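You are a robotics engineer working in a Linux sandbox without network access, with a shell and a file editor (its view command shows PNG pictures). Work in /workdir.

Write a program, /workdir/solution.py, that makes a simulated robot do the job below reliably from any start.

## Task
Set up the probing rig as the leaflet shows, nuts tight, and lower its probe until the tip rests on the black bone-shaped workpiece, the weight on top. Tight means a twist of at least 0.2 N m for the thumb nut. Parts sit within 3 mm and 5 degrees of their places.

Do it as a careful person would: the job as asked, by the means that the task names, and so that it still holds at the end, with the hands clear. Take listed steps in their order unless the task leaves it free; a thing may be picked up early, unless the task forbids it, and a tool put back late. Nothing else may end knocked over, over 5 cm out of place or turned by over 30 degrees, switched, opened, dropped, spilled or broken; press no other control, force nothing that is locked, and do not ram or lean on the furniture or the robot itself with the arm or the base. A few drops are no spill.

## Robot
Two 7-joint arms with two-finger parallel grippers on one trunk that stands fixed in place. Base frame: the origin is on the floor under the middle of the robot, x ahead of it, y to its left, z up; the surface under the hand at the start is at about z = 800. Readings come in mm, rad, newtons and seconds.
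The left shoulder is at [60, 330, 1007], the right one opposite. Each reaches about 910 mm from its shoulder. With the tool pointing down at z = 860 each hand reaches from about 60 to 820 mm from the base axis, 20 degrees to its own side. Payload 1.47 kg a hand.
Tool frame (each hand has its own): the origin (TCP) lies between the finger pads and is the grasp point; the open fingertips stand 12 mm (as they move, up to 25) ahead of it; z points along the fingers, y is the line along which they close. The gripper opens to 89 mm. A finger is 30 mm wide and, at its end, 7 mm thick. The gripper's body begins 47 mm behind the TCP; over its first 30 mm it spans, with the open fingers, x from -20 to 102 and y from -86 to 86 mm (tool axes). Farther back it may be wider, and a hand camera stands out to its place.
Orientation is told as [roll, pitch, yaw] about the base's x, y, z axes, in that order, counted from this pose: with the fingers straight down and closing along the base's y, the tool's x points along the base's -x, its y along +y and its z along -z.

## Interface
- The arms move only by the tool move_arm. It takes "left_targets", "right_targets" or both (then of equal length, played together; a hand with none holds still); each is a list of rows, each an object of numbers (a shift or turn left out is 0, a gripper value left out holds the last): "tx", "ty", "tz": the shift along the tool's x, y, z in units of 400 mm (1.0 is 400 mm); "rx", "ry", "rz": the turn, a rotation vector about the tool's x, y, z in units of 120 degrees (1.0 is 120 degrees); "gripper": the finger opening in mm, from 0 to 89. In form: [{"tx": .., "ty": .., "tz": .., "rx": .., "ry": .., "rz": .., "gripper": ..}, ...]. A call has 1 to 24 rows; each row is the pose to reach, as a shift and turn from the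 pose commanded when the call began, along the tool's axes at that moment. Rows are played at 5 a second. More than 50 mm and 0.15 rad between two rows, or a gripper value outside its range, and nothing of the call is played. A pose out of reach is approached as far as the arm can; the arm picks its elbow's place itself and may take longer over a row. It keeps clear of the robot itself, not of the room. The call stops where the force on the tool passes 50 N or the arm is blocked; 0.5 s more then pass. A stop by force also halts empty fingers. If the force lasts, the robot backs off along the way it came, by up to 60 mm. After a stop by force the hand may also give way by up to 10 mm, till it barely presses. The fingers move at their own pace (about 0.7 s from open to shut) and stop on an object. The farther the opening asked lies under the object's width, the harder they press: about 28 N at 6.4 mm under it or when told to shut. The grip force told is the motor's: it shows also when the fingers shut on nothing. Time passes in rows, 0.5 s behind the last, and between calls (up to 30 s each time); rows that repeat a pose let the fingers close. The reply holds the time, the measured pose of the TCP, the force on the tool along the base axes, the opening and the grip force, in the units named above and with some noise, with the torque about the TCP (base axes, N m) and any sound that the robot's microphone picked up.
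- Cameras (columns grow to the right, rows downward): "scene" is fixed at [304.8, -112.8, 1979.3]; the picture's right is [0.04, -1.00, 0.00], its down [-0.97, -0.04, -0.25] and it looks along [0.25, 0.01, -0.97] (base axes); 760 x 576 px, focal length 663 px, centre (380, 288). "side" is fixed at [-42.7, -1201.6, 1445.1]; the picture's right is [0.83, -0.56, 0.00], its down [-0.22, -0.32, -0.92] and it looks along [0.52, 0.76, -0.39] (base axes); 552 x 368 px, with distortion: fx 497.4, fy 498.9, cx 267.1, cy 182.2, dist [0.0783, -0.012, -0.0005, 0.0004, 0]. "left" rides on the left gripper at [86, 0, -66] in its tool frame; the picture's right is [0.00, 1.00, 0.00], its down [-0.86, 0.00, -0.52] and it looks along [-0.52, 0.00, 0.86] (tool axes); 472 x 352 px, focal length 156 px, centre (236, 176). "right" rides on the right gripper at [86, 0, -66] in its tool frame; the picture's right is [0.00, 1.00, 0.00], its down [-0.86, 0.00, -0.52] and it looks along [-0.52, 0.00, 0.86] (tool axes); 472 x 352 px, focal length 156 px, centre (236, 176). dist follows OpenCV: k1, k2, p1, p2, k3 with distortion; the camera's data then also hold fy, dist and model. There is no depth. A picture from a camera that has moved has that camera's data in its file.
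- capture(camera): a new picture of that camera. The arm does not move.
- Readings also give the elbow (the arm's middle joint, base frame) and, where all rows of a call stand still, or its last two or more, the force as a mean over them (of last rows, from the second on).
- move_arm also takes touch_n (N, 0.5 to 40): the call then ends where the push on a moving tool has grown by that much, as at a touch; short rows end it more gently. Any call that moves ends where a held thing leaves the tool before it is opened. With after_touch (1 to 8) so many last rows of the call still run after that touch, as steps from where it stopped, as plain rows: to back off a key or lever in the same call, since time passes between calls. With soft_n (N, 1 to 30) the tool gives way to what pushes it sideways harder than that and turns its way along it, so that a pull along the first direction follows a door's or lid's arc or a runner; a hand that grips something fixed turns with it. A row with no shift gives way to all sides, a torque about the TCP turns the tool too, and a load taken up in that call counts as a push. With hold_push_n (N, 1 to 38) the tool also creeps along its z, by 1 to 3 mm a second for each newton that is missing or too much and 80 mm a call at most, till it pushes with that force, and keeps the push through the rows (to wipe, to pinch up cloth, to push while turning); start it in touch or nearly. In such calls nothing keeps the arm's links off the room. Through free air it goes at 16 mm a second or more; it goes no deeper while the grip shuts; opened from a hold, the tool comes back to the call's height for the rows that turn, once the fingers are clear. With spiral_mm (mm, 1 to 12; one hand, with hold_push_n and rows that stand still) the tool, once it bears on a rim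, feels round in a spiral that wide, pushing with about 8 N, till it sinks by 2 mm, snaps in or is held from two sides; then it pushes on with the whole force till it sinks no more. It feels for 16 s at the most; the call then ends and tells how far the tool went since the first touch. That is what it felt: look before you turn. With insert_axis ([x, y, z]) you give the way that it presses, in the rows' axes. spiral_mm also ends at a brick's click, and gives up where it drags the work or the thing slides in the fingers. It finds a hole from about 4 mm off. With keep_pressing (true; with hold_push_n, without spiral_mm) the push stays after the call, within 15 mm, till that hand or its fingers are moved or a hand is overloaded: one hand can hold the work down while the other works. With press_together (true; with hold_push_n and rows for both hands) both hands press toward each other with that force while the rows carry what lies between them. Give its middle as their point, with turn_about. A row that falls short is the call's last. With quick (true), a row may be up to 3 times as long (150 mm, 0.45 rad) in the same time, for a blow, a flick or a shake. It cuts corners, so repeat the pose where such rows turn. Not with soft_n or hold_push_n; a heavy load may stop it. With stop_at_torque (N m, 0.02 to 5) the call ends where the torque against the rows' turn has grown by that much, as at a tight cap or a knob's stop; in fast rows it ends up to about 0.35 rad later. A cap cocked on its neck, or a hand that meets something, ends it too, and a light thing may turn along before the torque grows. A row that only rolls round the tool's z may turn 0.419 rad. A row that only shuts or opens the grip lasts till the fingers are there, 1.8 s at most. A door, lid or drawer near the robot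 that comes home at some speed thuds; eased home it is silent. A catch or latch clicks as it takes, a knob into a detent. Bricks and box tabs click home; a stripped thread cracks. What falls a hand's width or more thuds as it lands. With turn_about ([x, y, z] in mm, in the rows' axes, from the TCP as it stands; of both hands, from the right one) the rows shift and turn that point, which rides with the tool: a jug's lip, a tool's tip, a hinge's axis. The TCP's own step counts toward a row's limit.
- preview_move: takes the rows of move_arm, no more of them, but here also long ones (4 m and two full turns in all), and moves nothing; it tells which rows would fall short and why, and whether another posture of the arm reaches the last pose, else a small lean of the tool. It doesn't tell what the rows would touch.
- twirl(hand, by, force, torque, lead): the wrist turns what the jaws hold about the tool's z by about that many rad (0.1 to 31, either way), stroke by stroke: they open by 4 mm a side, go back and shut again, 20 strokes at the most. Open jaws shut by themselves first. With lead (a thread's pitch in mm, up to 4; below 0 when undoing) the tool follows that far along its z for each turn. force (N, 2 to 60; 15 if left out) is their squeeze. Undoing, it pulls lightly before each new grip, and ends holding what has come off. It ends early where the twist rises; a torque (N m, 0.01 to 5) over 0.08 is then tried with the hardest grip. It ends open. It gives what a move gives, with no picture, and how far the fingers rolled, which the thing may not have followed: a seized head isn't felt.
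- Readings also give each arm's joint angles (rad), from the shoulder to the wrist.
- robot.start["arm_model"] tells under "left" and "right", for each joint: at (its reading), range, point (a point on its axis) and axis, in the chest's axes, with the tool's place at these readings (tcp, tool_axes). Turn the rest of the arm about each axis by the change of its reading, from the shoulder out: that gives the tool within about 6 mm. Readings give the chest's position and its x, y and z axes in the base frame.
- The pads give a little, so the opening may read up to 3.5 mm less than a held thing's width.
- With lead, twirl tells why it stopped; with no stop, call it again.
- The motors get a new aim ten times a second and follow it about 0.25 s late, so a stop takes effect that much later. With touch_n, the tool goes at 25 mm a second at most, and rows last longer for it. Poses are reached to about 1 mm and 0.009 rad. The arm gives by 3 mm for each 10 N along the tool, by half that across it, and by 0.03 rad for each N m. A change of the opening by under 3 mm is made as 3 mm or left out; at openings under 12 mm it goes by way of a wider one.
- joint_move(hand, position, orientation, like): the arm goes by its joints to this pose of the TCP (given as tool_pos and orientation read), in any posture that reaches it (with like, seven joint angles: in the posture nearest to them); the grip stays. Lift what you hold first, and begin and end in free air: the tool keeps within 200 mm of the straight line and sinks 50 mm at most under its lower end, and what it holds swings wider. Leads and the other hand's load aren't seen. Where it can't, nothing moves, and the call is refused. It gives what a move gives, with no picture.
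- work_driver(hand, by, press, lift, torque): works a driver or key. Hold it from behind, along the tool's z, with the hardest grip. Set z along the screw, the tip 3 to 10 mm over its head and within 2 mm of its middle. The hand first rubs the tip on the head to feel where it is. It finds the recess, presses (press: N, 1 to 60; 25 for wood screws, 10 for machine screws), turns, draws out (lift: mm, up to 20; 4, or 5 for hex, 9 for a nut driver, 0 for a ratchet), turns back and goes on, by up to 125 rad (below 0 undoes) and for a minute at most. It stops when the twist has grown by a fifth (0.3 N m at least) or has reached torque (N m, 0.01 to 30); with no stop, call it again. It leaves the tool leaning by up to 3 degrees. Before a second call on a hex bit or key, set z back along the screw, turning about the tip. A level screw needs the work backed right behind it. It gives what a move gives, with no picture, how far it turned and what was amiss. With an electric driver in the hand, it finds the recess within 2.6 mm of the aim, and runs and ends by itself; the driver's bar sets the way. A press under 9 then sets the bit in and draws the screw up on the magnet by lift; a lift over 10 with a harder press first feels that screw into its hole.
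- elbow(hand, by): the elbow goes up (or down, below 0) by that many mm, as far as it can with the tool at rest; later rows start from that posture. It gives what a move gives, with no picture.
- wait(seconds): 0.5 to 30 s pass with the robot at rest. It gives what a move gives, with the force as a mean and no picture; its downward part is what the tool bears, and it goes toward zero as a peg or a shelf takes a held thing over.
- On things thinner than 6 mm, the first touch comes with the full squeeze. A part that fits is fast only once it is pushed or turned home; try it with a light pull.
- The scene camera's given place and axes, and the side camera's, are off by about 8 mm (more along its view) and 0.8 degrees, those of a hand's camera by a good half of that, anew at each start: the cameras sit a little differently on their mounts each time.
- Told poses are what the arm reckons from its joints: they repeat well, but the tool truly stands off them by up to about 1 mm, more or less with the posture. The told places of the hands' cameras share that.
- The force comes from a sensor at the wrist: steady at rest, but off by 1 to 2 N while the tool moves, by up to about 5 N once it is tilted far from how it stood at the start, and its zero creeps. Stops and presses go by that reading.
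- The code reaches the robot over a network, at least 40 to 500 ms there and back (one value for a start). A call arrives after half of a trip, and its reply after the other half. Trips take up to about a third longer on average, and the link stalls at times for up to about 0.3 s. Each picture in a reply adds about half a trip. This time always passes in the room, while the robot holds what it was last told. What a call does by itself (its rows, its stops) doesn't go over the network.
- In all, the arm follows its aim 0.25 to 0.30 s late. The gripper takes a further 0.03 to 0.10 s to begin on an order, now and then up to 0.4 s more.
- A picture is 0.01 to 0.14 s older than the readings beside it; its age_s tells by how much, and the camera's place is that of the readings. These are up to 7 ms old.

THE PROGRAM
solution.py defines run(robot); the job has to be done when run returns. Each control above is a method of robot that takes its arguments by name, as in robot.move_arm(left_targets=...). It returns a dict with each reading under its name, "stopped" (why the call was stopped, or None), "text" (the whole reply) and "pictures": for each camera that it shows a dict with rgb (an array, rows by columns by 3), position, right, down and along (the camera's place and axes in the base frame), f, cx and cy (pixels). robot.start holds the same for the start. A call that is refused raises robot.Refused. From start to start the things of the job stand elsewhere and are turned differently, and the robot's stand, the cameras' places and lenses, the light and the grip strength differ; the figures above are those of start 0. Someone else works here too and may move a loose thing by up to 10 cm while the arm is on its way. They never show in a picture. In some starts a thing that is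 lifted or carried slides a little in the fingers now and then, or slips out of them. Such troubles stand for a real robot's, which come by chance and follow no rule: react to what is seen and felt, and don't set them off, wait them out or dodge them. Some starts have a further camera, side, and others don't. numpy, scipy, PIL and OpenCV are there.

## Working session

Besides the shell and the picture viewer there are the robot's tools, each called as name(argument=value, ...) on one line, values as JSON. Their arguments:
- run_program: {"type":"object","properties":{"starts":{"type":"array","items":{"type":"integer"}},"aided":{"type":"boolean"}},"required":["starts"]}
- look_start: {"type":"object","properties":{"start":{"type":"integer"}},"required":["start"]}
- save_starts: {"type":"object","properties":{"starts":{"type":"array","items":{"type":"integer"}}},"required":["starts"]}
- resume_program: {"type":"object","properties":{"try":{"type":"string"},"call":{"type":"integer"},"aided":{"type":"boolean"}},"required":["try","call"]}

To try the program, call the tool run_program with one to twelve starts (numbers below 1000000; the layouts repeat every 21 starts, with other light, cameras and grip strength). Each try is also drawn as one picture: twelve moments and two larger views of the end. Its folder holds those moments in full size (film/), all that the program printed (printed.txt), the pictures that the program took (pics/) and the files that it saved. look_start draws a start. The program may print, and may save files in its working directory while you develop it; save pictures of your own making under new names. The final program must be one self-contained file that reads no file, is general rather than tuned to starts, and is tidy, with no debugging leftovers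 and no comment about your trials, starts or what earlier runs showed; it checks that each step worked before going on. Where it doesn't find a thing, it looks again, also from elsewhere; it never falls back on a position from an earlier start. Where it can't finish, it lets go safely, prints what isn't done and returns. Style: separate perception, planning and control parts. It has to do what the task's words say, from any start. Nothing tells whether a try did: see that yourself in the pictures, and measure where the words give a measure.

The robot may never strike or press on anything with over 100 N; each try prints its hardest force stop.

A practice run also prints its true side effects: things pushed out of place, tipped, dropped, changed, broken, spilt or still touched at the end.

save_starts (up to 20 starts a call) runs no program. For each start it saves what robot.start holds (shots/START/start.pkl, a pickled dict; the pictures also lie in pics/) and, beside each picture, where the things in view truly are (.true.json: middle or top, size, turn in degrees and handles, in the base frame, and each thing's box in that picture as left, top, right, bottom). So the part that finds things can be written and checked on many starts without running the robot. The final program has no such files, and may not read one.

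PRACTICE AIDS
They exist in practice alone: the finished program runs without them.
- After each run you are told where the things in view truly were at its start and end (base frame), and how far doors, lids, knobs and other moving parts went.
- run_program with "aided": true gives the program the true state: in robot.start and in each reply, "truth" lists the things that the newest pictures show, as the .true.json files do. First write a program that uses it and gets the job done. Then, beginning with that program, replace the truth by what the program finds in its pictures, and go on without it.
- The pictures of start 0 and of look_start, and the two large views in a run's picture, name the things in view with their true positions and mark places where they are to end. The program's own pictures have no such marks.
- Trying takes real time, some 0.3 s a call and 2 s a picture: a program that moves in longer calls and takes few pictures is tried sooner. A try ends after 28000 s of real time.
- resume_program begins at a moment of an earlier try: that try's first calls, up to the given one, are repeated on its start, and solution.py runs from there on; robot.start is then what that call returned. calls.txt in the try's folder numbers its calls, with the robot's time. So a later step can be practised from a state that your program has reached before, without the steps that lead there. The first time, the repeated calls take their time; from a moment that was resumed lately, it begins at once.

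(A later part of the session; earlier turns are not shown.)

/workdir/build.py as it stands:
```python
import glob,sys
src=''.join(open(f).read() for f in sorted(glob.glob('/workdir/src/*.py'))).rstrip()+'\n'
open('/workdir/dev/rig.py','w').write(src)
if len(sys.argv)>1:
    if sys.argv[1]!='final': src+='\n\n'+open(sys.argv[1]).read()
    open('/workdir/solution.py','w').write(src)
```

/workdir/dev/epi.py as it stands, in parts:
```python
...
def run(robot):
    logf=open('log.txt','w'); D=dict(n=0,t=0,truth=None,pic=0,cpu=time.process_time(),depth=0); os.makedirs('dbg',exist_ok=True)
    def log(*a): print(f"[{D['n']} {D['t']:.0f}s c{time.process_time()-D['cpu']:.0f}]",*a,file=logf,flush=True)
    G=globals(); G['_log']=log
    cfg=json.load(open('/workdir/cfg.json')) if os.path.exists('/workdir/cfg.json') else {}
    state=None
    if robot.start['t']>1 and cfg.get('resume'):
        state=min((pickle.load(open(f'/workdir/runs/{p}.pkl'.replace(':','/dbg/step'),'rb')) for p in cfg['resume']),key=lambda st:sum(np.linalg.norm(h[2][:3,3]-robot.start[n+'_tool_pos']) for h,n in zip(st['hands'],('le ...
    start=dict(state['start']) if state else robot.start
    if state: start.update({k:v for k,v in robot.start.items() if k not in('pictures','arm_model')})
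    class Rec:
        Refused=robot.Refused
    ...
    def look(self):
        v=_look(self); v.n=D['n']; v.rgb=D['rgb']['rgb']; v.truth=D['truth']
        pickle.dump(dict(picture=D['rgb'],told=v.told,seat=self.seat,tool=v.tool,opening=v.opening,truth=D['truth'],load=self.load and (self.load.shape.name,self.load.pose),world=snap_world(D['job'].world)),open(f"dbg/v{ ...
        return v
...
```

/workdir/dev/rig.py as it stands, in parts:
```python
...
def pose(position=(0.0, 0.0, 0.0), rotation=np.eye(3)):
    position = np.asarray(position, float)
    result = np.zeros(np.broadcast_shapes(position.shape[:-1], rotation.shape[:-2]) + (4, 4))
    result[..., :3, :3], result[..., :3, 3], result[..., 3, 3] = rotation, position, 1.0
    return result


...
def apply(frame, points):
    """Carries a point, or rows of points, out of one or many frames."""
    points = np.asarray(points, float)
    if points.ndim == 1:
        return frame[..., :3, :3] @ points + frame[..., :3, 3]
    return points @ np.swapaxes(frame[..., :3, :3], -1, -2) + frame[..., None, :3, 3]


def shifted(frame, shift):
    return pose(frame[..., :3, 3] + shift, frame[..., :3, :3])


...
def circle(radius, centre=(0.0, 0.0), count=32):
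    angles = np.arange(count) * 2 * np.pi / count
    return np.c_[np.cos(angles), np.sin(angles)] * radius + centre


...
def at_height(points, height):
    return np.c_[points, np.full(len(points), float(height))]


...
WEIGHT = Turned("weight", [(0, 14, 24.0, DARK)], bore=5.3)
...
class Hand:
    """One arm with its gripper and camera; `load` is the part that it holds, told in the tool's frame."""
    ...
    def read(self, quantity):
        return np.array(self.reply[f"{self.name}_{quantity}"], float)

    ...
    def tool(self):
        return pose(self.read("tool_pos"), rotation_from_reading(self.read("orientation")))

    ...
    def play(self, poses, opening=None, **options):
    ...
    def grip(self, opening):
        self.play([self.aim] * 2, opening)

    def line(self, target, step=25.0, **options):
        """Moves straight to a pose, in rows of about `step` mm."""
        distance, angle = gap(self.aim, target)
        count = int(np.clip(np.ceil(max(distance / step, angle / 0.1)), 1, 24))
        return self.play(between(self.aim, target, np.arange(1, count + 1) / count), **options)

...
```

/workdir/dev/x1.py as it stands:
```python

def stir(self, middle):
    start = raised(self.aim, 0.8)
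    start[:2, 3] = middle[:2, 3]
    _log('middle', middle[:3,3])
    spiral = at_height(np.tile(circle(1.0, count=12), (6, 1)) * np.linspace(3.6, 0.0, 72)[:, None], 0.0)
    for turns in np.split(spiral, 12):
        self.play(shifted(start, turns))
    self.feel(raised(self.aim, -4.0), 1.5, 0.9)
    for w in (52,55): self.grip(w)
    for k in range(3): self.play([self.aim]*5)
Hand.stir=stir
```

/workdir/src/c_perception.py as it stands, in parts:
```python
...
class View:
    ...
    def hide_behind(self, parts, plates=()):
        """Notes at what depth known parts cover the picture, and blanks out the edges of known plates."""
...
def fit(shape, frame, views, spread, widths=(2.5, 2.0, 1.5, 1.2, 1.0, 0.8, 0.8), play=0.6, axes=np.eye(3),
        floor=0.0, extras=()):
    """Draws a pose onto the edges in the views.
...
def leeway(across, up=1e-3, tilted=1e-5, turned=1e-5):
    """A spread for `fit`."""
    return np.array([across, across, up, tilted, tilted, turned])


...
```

View /workdir/start0/pics/000_scene.png

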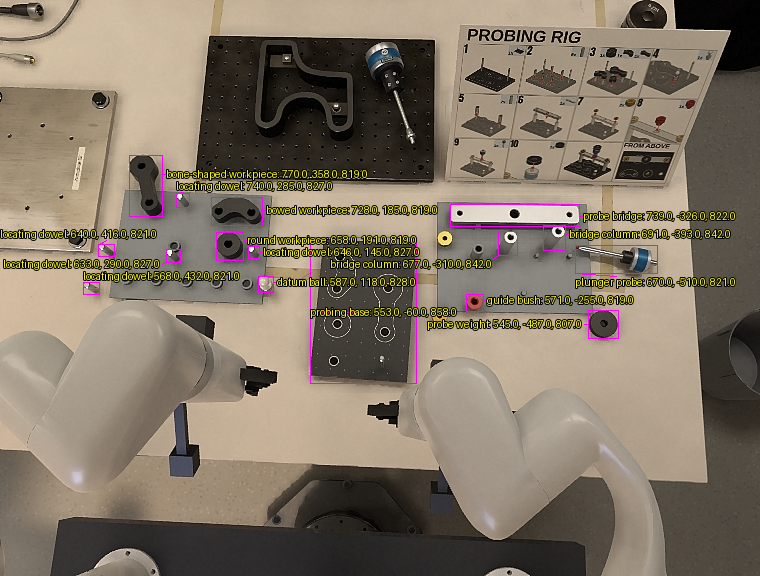

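```bash
cd /workdir && sed -n '185,258p' src/c_perception.py; python3 - <<'X'
open('/workdir/dev/x1.py','w').write('''
def stir(self, middle):
    load=self.load; job=_D['job']; world=job.world
    def see():
        v=self.look(); v.hide_behind([])
        f=fit(WEIGHT,v.tool@load.pose,[v],leeway(3.0,0.05,0.01),(4.0,3.0,2.5,2.0,1.5,1.2,1.0,0.8,0.8),0.0)
        return apply(f.pose,WEIGHT.anchor),v,f
    z=self.aim[2,3]; R=self.aim[:3,:3]
    p,v,f=see(); off=p-v.tool[:3,3]; _log('NOTE ref',off,f.support,f.seen,'middle',middle[:3,3])
    for ex,ey in [(x,y) for y in (0.75,0.0,1.5,-0.75,2.25) for x in (0,-0.75,-1.5,-2.25,-3.0)]:
        start=pose([middle[0,3]+ex,middle[1,3]+ey,z+0.5],R)
        spiral = at_height(np.tile(circle(1.0, count=12), (4, 1)) * np.linspace(4.2, 0.0, 48)[:, None], 0.0)
        for turns in np.split(spiral, 2):
            self.play(shifted(start, turns))
        held=self.tool[:3,3]; self.load=None
        self.grip(64.0)
        p,v,f=see(); T={t['name']:t for t in v.truth}
        _log('NOTE e',ex,ey,'held',(held-middle[:3,3])[:2],'fell',(p-off-held)[:2].round(1),f'{np.linalg.norm((p-off-held)[:2]):.1f}','abs',(p-off-middle[:3,3])[:2].round(1),*[f"{n.split()[-1][0]} {[round(x) for x in T[n]['centre'][:2]]} t{T[n].get('tilt')}" for n in ('guide bush','plunger probe','probe weight') if n in T])
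        for k in range(2): self.aim=self.tool; self.line(pose([*(p-off)[:2],z],R))
        self.grip(0.0); self.load=load
Hand.stir=stir
''')
s=open('/workdir/dev/epi.py').read()
s=s.replace("G['_log']=log","G['_log']=log; G['_D']=D")
open('/workdir/dev/epi.py','w').write(s)
X
python3 build.py dev/epi.py
```

```text
def match_edges(view, shape, frame, width, floor):
    """Looks for the edge (or printed line) next to each visible mark.

    Gives the marks' places, how far their pictures move along the normal for a shift of one mm, the offsets to the
    edges in pixels, the edges' strengths from 0 to 1, and the marks' lengths in pixels."""
    pixels, depths, normals, lengths, marks = outline_in(view, shape, frame[None], True)
    points = apply(frame, marks.points[0])
    keep = view.cells(pixels[0], depths[0], -4.0)[1] & (lengths[0] > 0.05) & (points[:, 2] > floor)
    pixels, depths, normals, lengths = (array[0][keep] for array in (pixels, depths, normals, lengths))
    if len(pixels) < 4:
        return None
    reach = np.ceil(2.5 * width) + 3.0
    offsets = np.arange(-reach, reach + 0.1, 0.5)
    profile = 0.0
    for aside in (-1.0, 0.0, 1.0):
        path = pixels[:, None] + normals[:, None] * offsets[:, None] + aside * normals[:, None, ::-1] * [-1, 1]
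        profile += cv2.remap(view.image, np.float32(path), None, cv2.INTER_LINEAR, borderMode=cv2.BORDER_REPLICATE) / 3
    if shape.printed:
        grey = profile.mean(2)
        signal, offsets = np.maximum(grey[:, 4:-4] - np.maximum(grey[:, :-8], grey[:, 8:]), 0.0) / 4, offsets[4:-4]
        peaks = grey[:, 4:-4]
    else:
        signal, offsets = np.sqrt(np.mean((profile[:, 3:] - profile[:, :-3]) ** 2, 2)) / 1.5, offsets[:-3] + 0.75
        peaks = signal
    floor = 4.5 * view.noise + 0.25 * signal.max(1, keepdims=True)
    strength = (signal ** 3 / (signal ** 3 + floor ** 3))[:, 1:-1]
    before, here, after = peaks[:, :-2], peaks[:, 1:-1], peaks[:, 2:]
    strength *= (here >= before) & (here > after)
    places = offsets[1:-1] + np.clip(0.25 * (before - after) / np.minimum(before + after - 2 * here, -1e-6), -0.3, 0.3)
    choice = np.argmax(strength * np.exp(-0.5 * (places / width) ** 2), 1)
    rows = np.arange(len(pixels))
    slope = np.c_[normals * view.focal, -np.sum(normals * (pixels - view.centre), 1)] / depths[:, None]
    return points[keep], slope @ view.camera[:3, :3].T, places[rows, choice], strength[rows, choice], lengths


@dataclass
class Fit:
    pose: np.ndarray
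    support: float
    seen: float
    information: np.ndarray


def fit(shape, frame, views, spread, widths=(2.5, 2.0, 1.5, 1.2, 1.0, 0.8, 0.8), play=0.6, axes=np.eye(3),
        floor=0.0, extras=()):
    """Draws a pose onto the edges in the views.

    `spread` is how far the pose may be off along and about `axes`, and `play` how far each camera may be off. Edges
    below `floor` are left out; `extras` are parts that are fixed in the same frame."""
    start = frame
    pivot = apply(frame, shape.anchor)
    basis = np.kron(np.eye(2), axes) * spread
    state = np.zeros(6 + 3 * len(views))
    support = seen = 0.0
    for width in widths:
        matrix, vector = np.eye(len(state)), -state.copy()
        support = seen = 0.0
        for (k, view), member in itertools.product(enumerate(views), [Part(shape, np.eye(4)), *extras]):
            own = np.r_[0:6, 6 + 3 * k:9 + 3 * k]
            matched = match_edges(view, member.shape, shifted(frame, play * state[own[6:]]) @ member.pose, width, floor)
            if matched is None:
                continue
            points, slopes, offsets, strengths, lengths = matched
            jacobian = np.c_[np.c_[slopes, np.cross(points - pivot, slopes)] @ basis, play * slopes]
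            weights = strengths * np.minimum(lengths, 4.0) / (1 + (offsets / (0.7 * width)) ** 2) ** 2
            matrix[np.ix_(own, own)] += jacobian.T @ (jacobian * weights[:, None])
            vector[own] += jacobian.T @ (weights * offsets)
            support += np.sum(lengths * strengths * np.exp(-0.5 * (offsets / 0.8) ** 2))
            seen += lengths.sum()
        state += 1.25 * np.linalg.solve(matrix, vector) if width > widths[-1] else np.linalg.solve(matrix, vector)
        frame = twisted(start, basis @ state[:6], pivot)
    covariance = basis @ np.linalg.inv(matrix)[:6, :6] @ basis.T
    return Fit(frame, support / (seen + 30.0), seen, np.linalg.inv(covariance + 1e-10 * np.eye(6)))
```

resume_program(try="026_start18", call=803, aided=true)

```text
start 18: the program ran to its end; ended at 1811 s after 370 calls; force stops 0; side effects: none; picture: runs/032_start18/film.png
truly, at the start (base frame, mm): probing base middle [535.0, -26.0, 858.0], turned -92.0 degrees; locating dowel middle [604.0, 419.0, 821.0], turned 164.0 degrees; locating dowel middle [470.0, 240.0, 827.0], turned 129.0 degrees; locating dowel middle [464.0, 364.0, 827.0], turned 104.0 degrees; locating dowel middle [493.0, 346.0, 827.0], turned 176.0 degrees; locating dowel middle [553.0, 253.0, 827.0], turned 27.0 degrees; bone-shaped workpiece middle [630.0, 329.0, 819.0], turned -90.0 degrees; bowed workpiece middle [628.0, 185.0, 819.0], turned -90.0 degrees; round workpiece middle [541.0, 325.0, 819.0], turned 25.0 degrees; datum ball middle [547.0, 390.0, 834.0], turned 61.0 degrees; bridge column middle [586.0, -379.0, 842.0], turned -106.0 degrees; bridge column middle [497.0, -295.0, 842.0], turned 145.0 degrees; probe bridge middle [631.0, -333.0, 822.0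], turned -92.0 degrees; guide bush middle [623.0, -165.0, 814.0], turned -174.0 degrees; plunger probe middle [491.0, -222.0, 827.0], turned -146.0 degrees; probe weight middle [525.0, -478.0, 812.0], turned 132.0 degrees
truly, at the end (base frame, mm): probing base middle [535.0, -26.0, 858.0], turned -92.0 degrees; locating dowel middle [489.0, -56.0, 827.0], turned 134.0 degrees; locating dowel middle [487.0, 68.0, 827.0], turned 113.0 degrees; locating dowel middle [576.0, 13.0, 827.0], turned 42.0 degrees; locating dowel middle [484.0, 8.0, 827.0], turned 146.0 degrees; bone-shaped workpiece middle [574.0, -23.0, 831.0], turned -92.0 degrees; bowed workpiece middle [493.0, 38.0, 831.0], turned -93.0 degrees; round workpiece middle [489.0, -56.0, 831.0], turned 55.0 degrees; datum ball middle [486.0, -122.0, 835.0], turned 17.0 degrees; bridge column middle [571.0, -127.0, 854.0], turned -88.0 degrees; bridge column middle [579.0, 73.0, 854.0], turned 176.0 degrees; probe bridge middle [574.0, -27.0, 896.0], turned -92.0 degrees; guide bush middle [574.0, -27.0, 903.0], turned 4.0 degrees; plunger probe middle [575.0, -27.0, 917.0], turned 42.0 degrees; probe weight middle [649.0, -85.0, 807.0], turned -167.0 degrees; thumb nut middle [571.0, -127.0, 910.0], turned -12.0 degrees
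[ WARN:0@370.128] global loadsave.cpp:1063 imwrite_ Unsupported depth image for selected encoder is fallbacked to CV_8U.
Giving up: there is no room for the hand over the place
The hands may not be clear: there is no room for the hand over the place
Not done: placing a weight
```

```bash
cd /workdir; python3 lg.py 032 821 1900 | grep -E "NOTE|SETB|Err" | cut -c1-170 
```

```text
827 NOTE ref [0.52 -0.13 -19.75] 0.5045264343241049 245.09091248442454 middle [574.9 -28.3 999.74]
832 NOTE e 0 0.75 held [0.3 -0.2] fell [1.2 -0.1] 1.2 abs [1.5 -0.3] b [575, -27] t1 p [575, -27] t1 w [576, -28] t1
840 NOTE e -0.75 0.75 held [-1.2 0.5] fell [0.4 -1.3] 1.4 abs [-0.8 -0.8] b [574, -27] t1 p [574, -28] t1 w [574, -29] t1
848 NOTE e -1.5 0.75 held [-1.4 1.3] fell [-1.4 -1.6] 2.1 abs [-2.8 -0.3] b [574, -27] t2 p [573, -27] t2 w [572, -28] t2
856 NOTE e -2.25 0.75 held [-2.8 1.1] fell [-0.8 0.3] 0.9 abs [-3.6 1.4] b [574, -26] t3 p [573, -26] t3 w [570, -27] t3
864 NOTE e -3.0 0.75 held [-3.4 0.7] fell [-0.1 -0.6] 0.6 abs [-3.5 0.1] b [574, -27] t4 p [573, -27] t4 w [569, -29] t4
872 NOTE e 0 0.0 held [0.4 -0.4] fell [-1.1 0.4] 1.2 abs [-0.7 -0] b [574, -27] t4 p [573, -28] t4 w [571, -31] t4
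880 NOTE e -0.75 0.0 held [-0.3 -0] fell [-2.3 1.6] 2.8 abs [-2.6 1.6] b [574, -26] t3 p [573, -27] t3 w [570, -27] t3
888 NOTE e -1.5 0.0 held [-1.4 -0.4] fell [-0.1 -0.5] 0.5 abs [-1.5 -0.9] b [574, -27] t4 p [573, -28] t5 w [570, -32] t5
896 NOTE e -2.25 0.0 held [-2.6 -0] fell [-0.3 -0.4] 0.5 abs [-2.9 -0.4] b [572, -28] t17 p [572, -28] t20 w [553, -39] t20
901 SETBACK the weight slipped
923 NOTE tilt 17.3/20 [-12.3 -11.8]
928 SETBACK the weight is not where it was
948 NOTE tilt 17.3/20 [-12.3 -11.8]
984 NOTE tilt 15.7/16 [-11.4 -10.6]
1019 NOTE tilt 14.7/15 [-13.1 -6.2]
1053 NOTE tilt 3.9/4 [-3.7 -1.4]
1087 NOTE tilt 0.7/0 [-0.3 -0.6]
1101 NOTE tilt 1.8/0 [1.8 -0]
1104 NOTE changes [268 145] [308 240] [255 -81] [175 330] [292 -180] [525 -489] [-181 316]
1119 NOTE tilt 1.8/0 [1.8 -0]
1138 NOTE tilt 1.8/0 [1.8 -0]
1156 NOTE tilt 1.8/0 [1.8 -0]
1173 SETBACK there is no room for the hand over the place
1173 SETBACK there is no room for the hand over the place
1173 SETBACK there is no room for the hand over the place
1173 SETBACK there is no room for the hand over the place
1173 SETBACK there is no room for the hand over the place
1173 SETBACK there is no room for the hand over the place
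1173 SETBACK there is no room for the hand over the place
1173 SETBACK there is no room for the hand over the place
1173 SETBACK there is no room for the hand over the place
```

```bash
cd /workdir && python3 lg.py 032 900 1180 j | grep -E "REVIEW|SETB|PLAN|STEP|NOTE|^11[5-7]" | cut -c1-190 | head -60; cd dev; python3 dv.py 032_start18 f0 917 945
```

```text
901 SETBACK the weight slipped
923 NOTE tilt 17.3/20 [-12.3 -11.8]
923 REVIEW [570 -26 833] 150.0 5 views; new: lacking []
923 === STEP 15 probe
928 SETBACK the weight is not where it was
948 NOTE tilt 17.3/20 [-12.3 -11.8]
948 REVIEW [551 -48 833] 150.0 5 views; new: weig [691 7 822] t57 0.37 TRUTH [136.6 50.4 -146.2] tilt 57.0/20; lacking []
984 NOTE tilt 15.7/16 [-11.4 -10.6]
1019 NOTE tilt 14.7/15 [-13.1 -6.2]
1053 NOTE tilt 3.9/4 [-3.7 -1.4]
1087 NOTE tilt 0.7/0 [-0.3 -0.6]
1087 === STEP 16 weight
1101 NOTE tilt 1.8/0 [1.8 -0]
1101 REVIEW [691 7 822] 35.0 3 views; new: lacking ['weig']
1104 NOTE changes [268 145] [308 240] [255 -81] [175 330] [292 -180] [525 -489] [-181 316]
1119 NOTE tilt 1.8/0 [1.8 -0]
1119 REVIEW [268 145 815] 150.0 5 views; new: lacking ['weig']
1138 NOTE tilt 1.8/0 [1.8 -0]
1138 REVIEW [308 240 815] 150.0 5 views; new: lacking ['weig']
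1151 r joint at [261.5 -126.3 920.3] err [0.1 -0 0.3] [-3 2 -2] F [0.1 1.4 -0.2] w87.6 
1154 r joint at [286.4 -88.5 925.3] err [-0.5 -0.2 0.4] [-0 -2 1] F [-0.6 1 -0.2] w87.6 
1156 fit fit_mounted probe sup 0.00 seen 0 moved [0 0 0] [0 0 0] TRUTH [-4 0.4 0.5] tilt 0.0/0
1156 NOTE tilt 1.8/0 [1.8 -0]
1156 REVIEW [255 -81 815] 150.0 5 views; new: lacking ['weig']
1157 r joint at [299.4 -480.5 1080.4] err [-0.6 -0.5 0.4] [4 -2 -2] F [0.5 1.1 -0.7] w87.6 
1158 l joint at [184.9 352.5 954] err [-0.2 -0.6 0] [-1 0 3] F [-0.2 0 0.9] w60.0 
1161 l joint at [175.7 395.3 940.6] err [0.2 -0.1 0.3] [-3 -2 2] F [-0.1 0.1 0.7] w60.0 
1164 NOTE REFUSED joint_move it found no way ther
1165 NOTE REFUSED joint_move it found no way ther
1166 NOTE REFUSED joint_move it found no way ther
1167 l joint at [173.3 427.2 924.6] err [0.2 -0.2 -0.3] [-3 -4 3] F [-0.1 0 0.7] w60.0 
1170 NOTE REFUSED joint_move it found no way ther
1171 NOTE REFUSED joint_move it found no way ther
1172 l joint at [146.7 430.1 935] err [-0.1 0.2 -0.3] [-2 -3 0] F [-0.4 0.4 0.8] w60.0 
1173 NOTE REFUSED joint_move it found no way ther
1173 SETBACK there is no room for the hand over the place
1173 SETBACK there is no room for the hand over the place
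1173 SETBACK there is no room for the hand over the place
1173 SETBACK there is no room for the hand over the place
1173 SETBACK there is no room for the hand over the place
1173 SETBACK there is no room for the hand over the place
1173 SETBACK there is no room for the hand over the place
1173 SETBACK there is no room for the hand over the place
1173 SETBACK there is no room for the hand over the place
1173 END
```

View /workdir/runs/032_start18/dbg/diff1104.png

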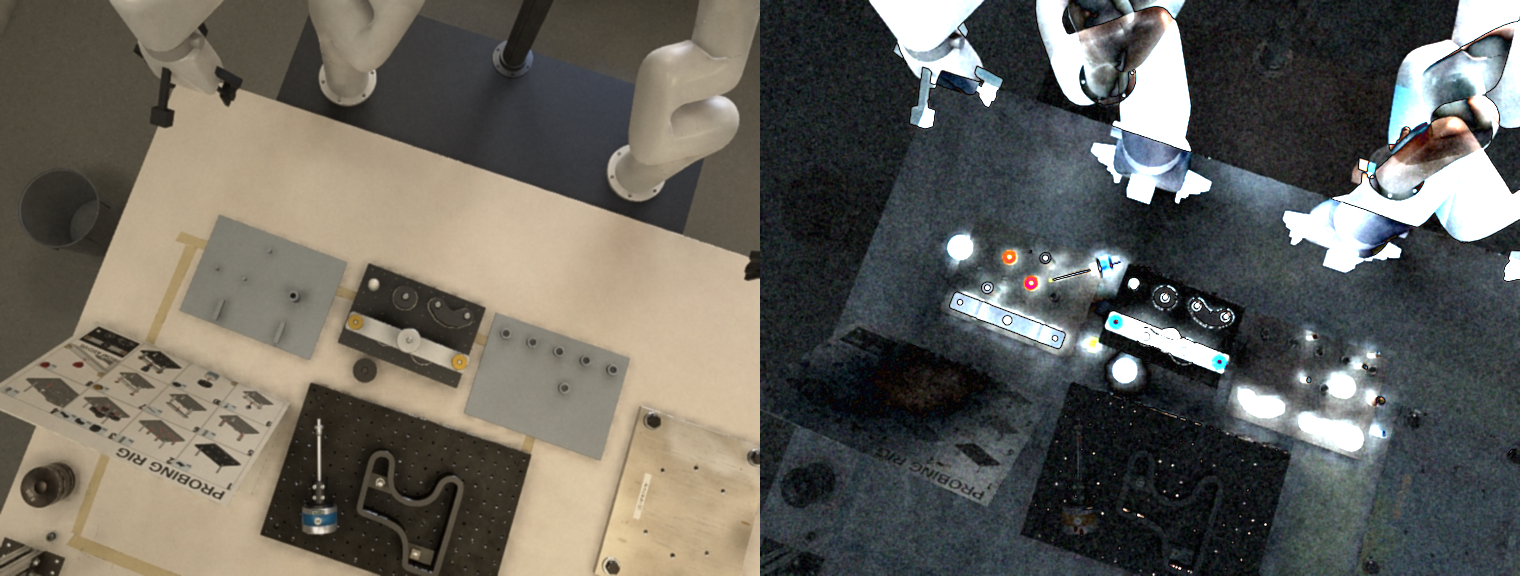

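```bash
cd /workdir && cat cfg.json && wc -l src/* && ls && ls dev runs | head -120
```

```text
{"resume":["026_start14:16","026_start18:16","026_start11:16","026_start17:16"],"exec":"/workdir/dev/x1.py"}
   197 src/a_geometry.py
   377 src/b_shapes.py
   784 src/c_perception.py
   664 src/d_planning.py
   304 src/e_control.py
   458 src/f_job.py
  2784 total
build.py
cfg.json
dev
lg.py
mont.py
pics
runs
shots
solution.py
src
src_old_1
src_old_2
src_old_3
src_old_4
src_old_5
src_old_6
start0
summ.py
dev:
__pycache__
ba.py
bench.py
bot.py
data.py
dv.py
ed.py
epi.py
epi_rec.py
exp.py
exp_head.py
exp_head2.py
kin.py
l1.py
l2.py
m1.py
mkck.py
o1.txt
o2.txt
p1.py
q1.py
q2.py
r1.py
r2.py
r3.py
r4.py
r5.py
rig.py
s1.py
s2.py
s3.py
solution_029.py
t1.py
t1b.py
t2.py
t3.py
t4.py
t5.py
t6.py
t7.py
t8.py
top.py
u1.py
u2.py
u3.py
vw.py
x1.py

runs:
003_start0
004_start0
005_start21
005_start24
005_start27
006_start21
007_start42
007_start49
008_start64
008_start66
008_start67
008_start68
008_start69
008_start71
008_start73
008_start77
008_start78
008_start79
008_start81
008_start83
009_start0
010_start0
010_start1
010_start3
010_start5
011_start1
012_start3
013_start3
014_start3
015_start3
016_start3
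017_start3
018_start3
019_start0
019_start1
019_start2
019_start3
019_start4
019_start5
020_start0
020_start1
020_start2
020_start3
020_start4
020_start7
021_start10
021_start13
021_start5
021_start6
021_start7
021_start8
021_start9
022_start10
023_start7
024_start5
025_start13
026_start11
026_start12
026_start14
026_start15
026_start16
026_start17
026_start18
026_start7
027_start12
028_start1
028_start12
028_start16
028_start19
028_start20
```

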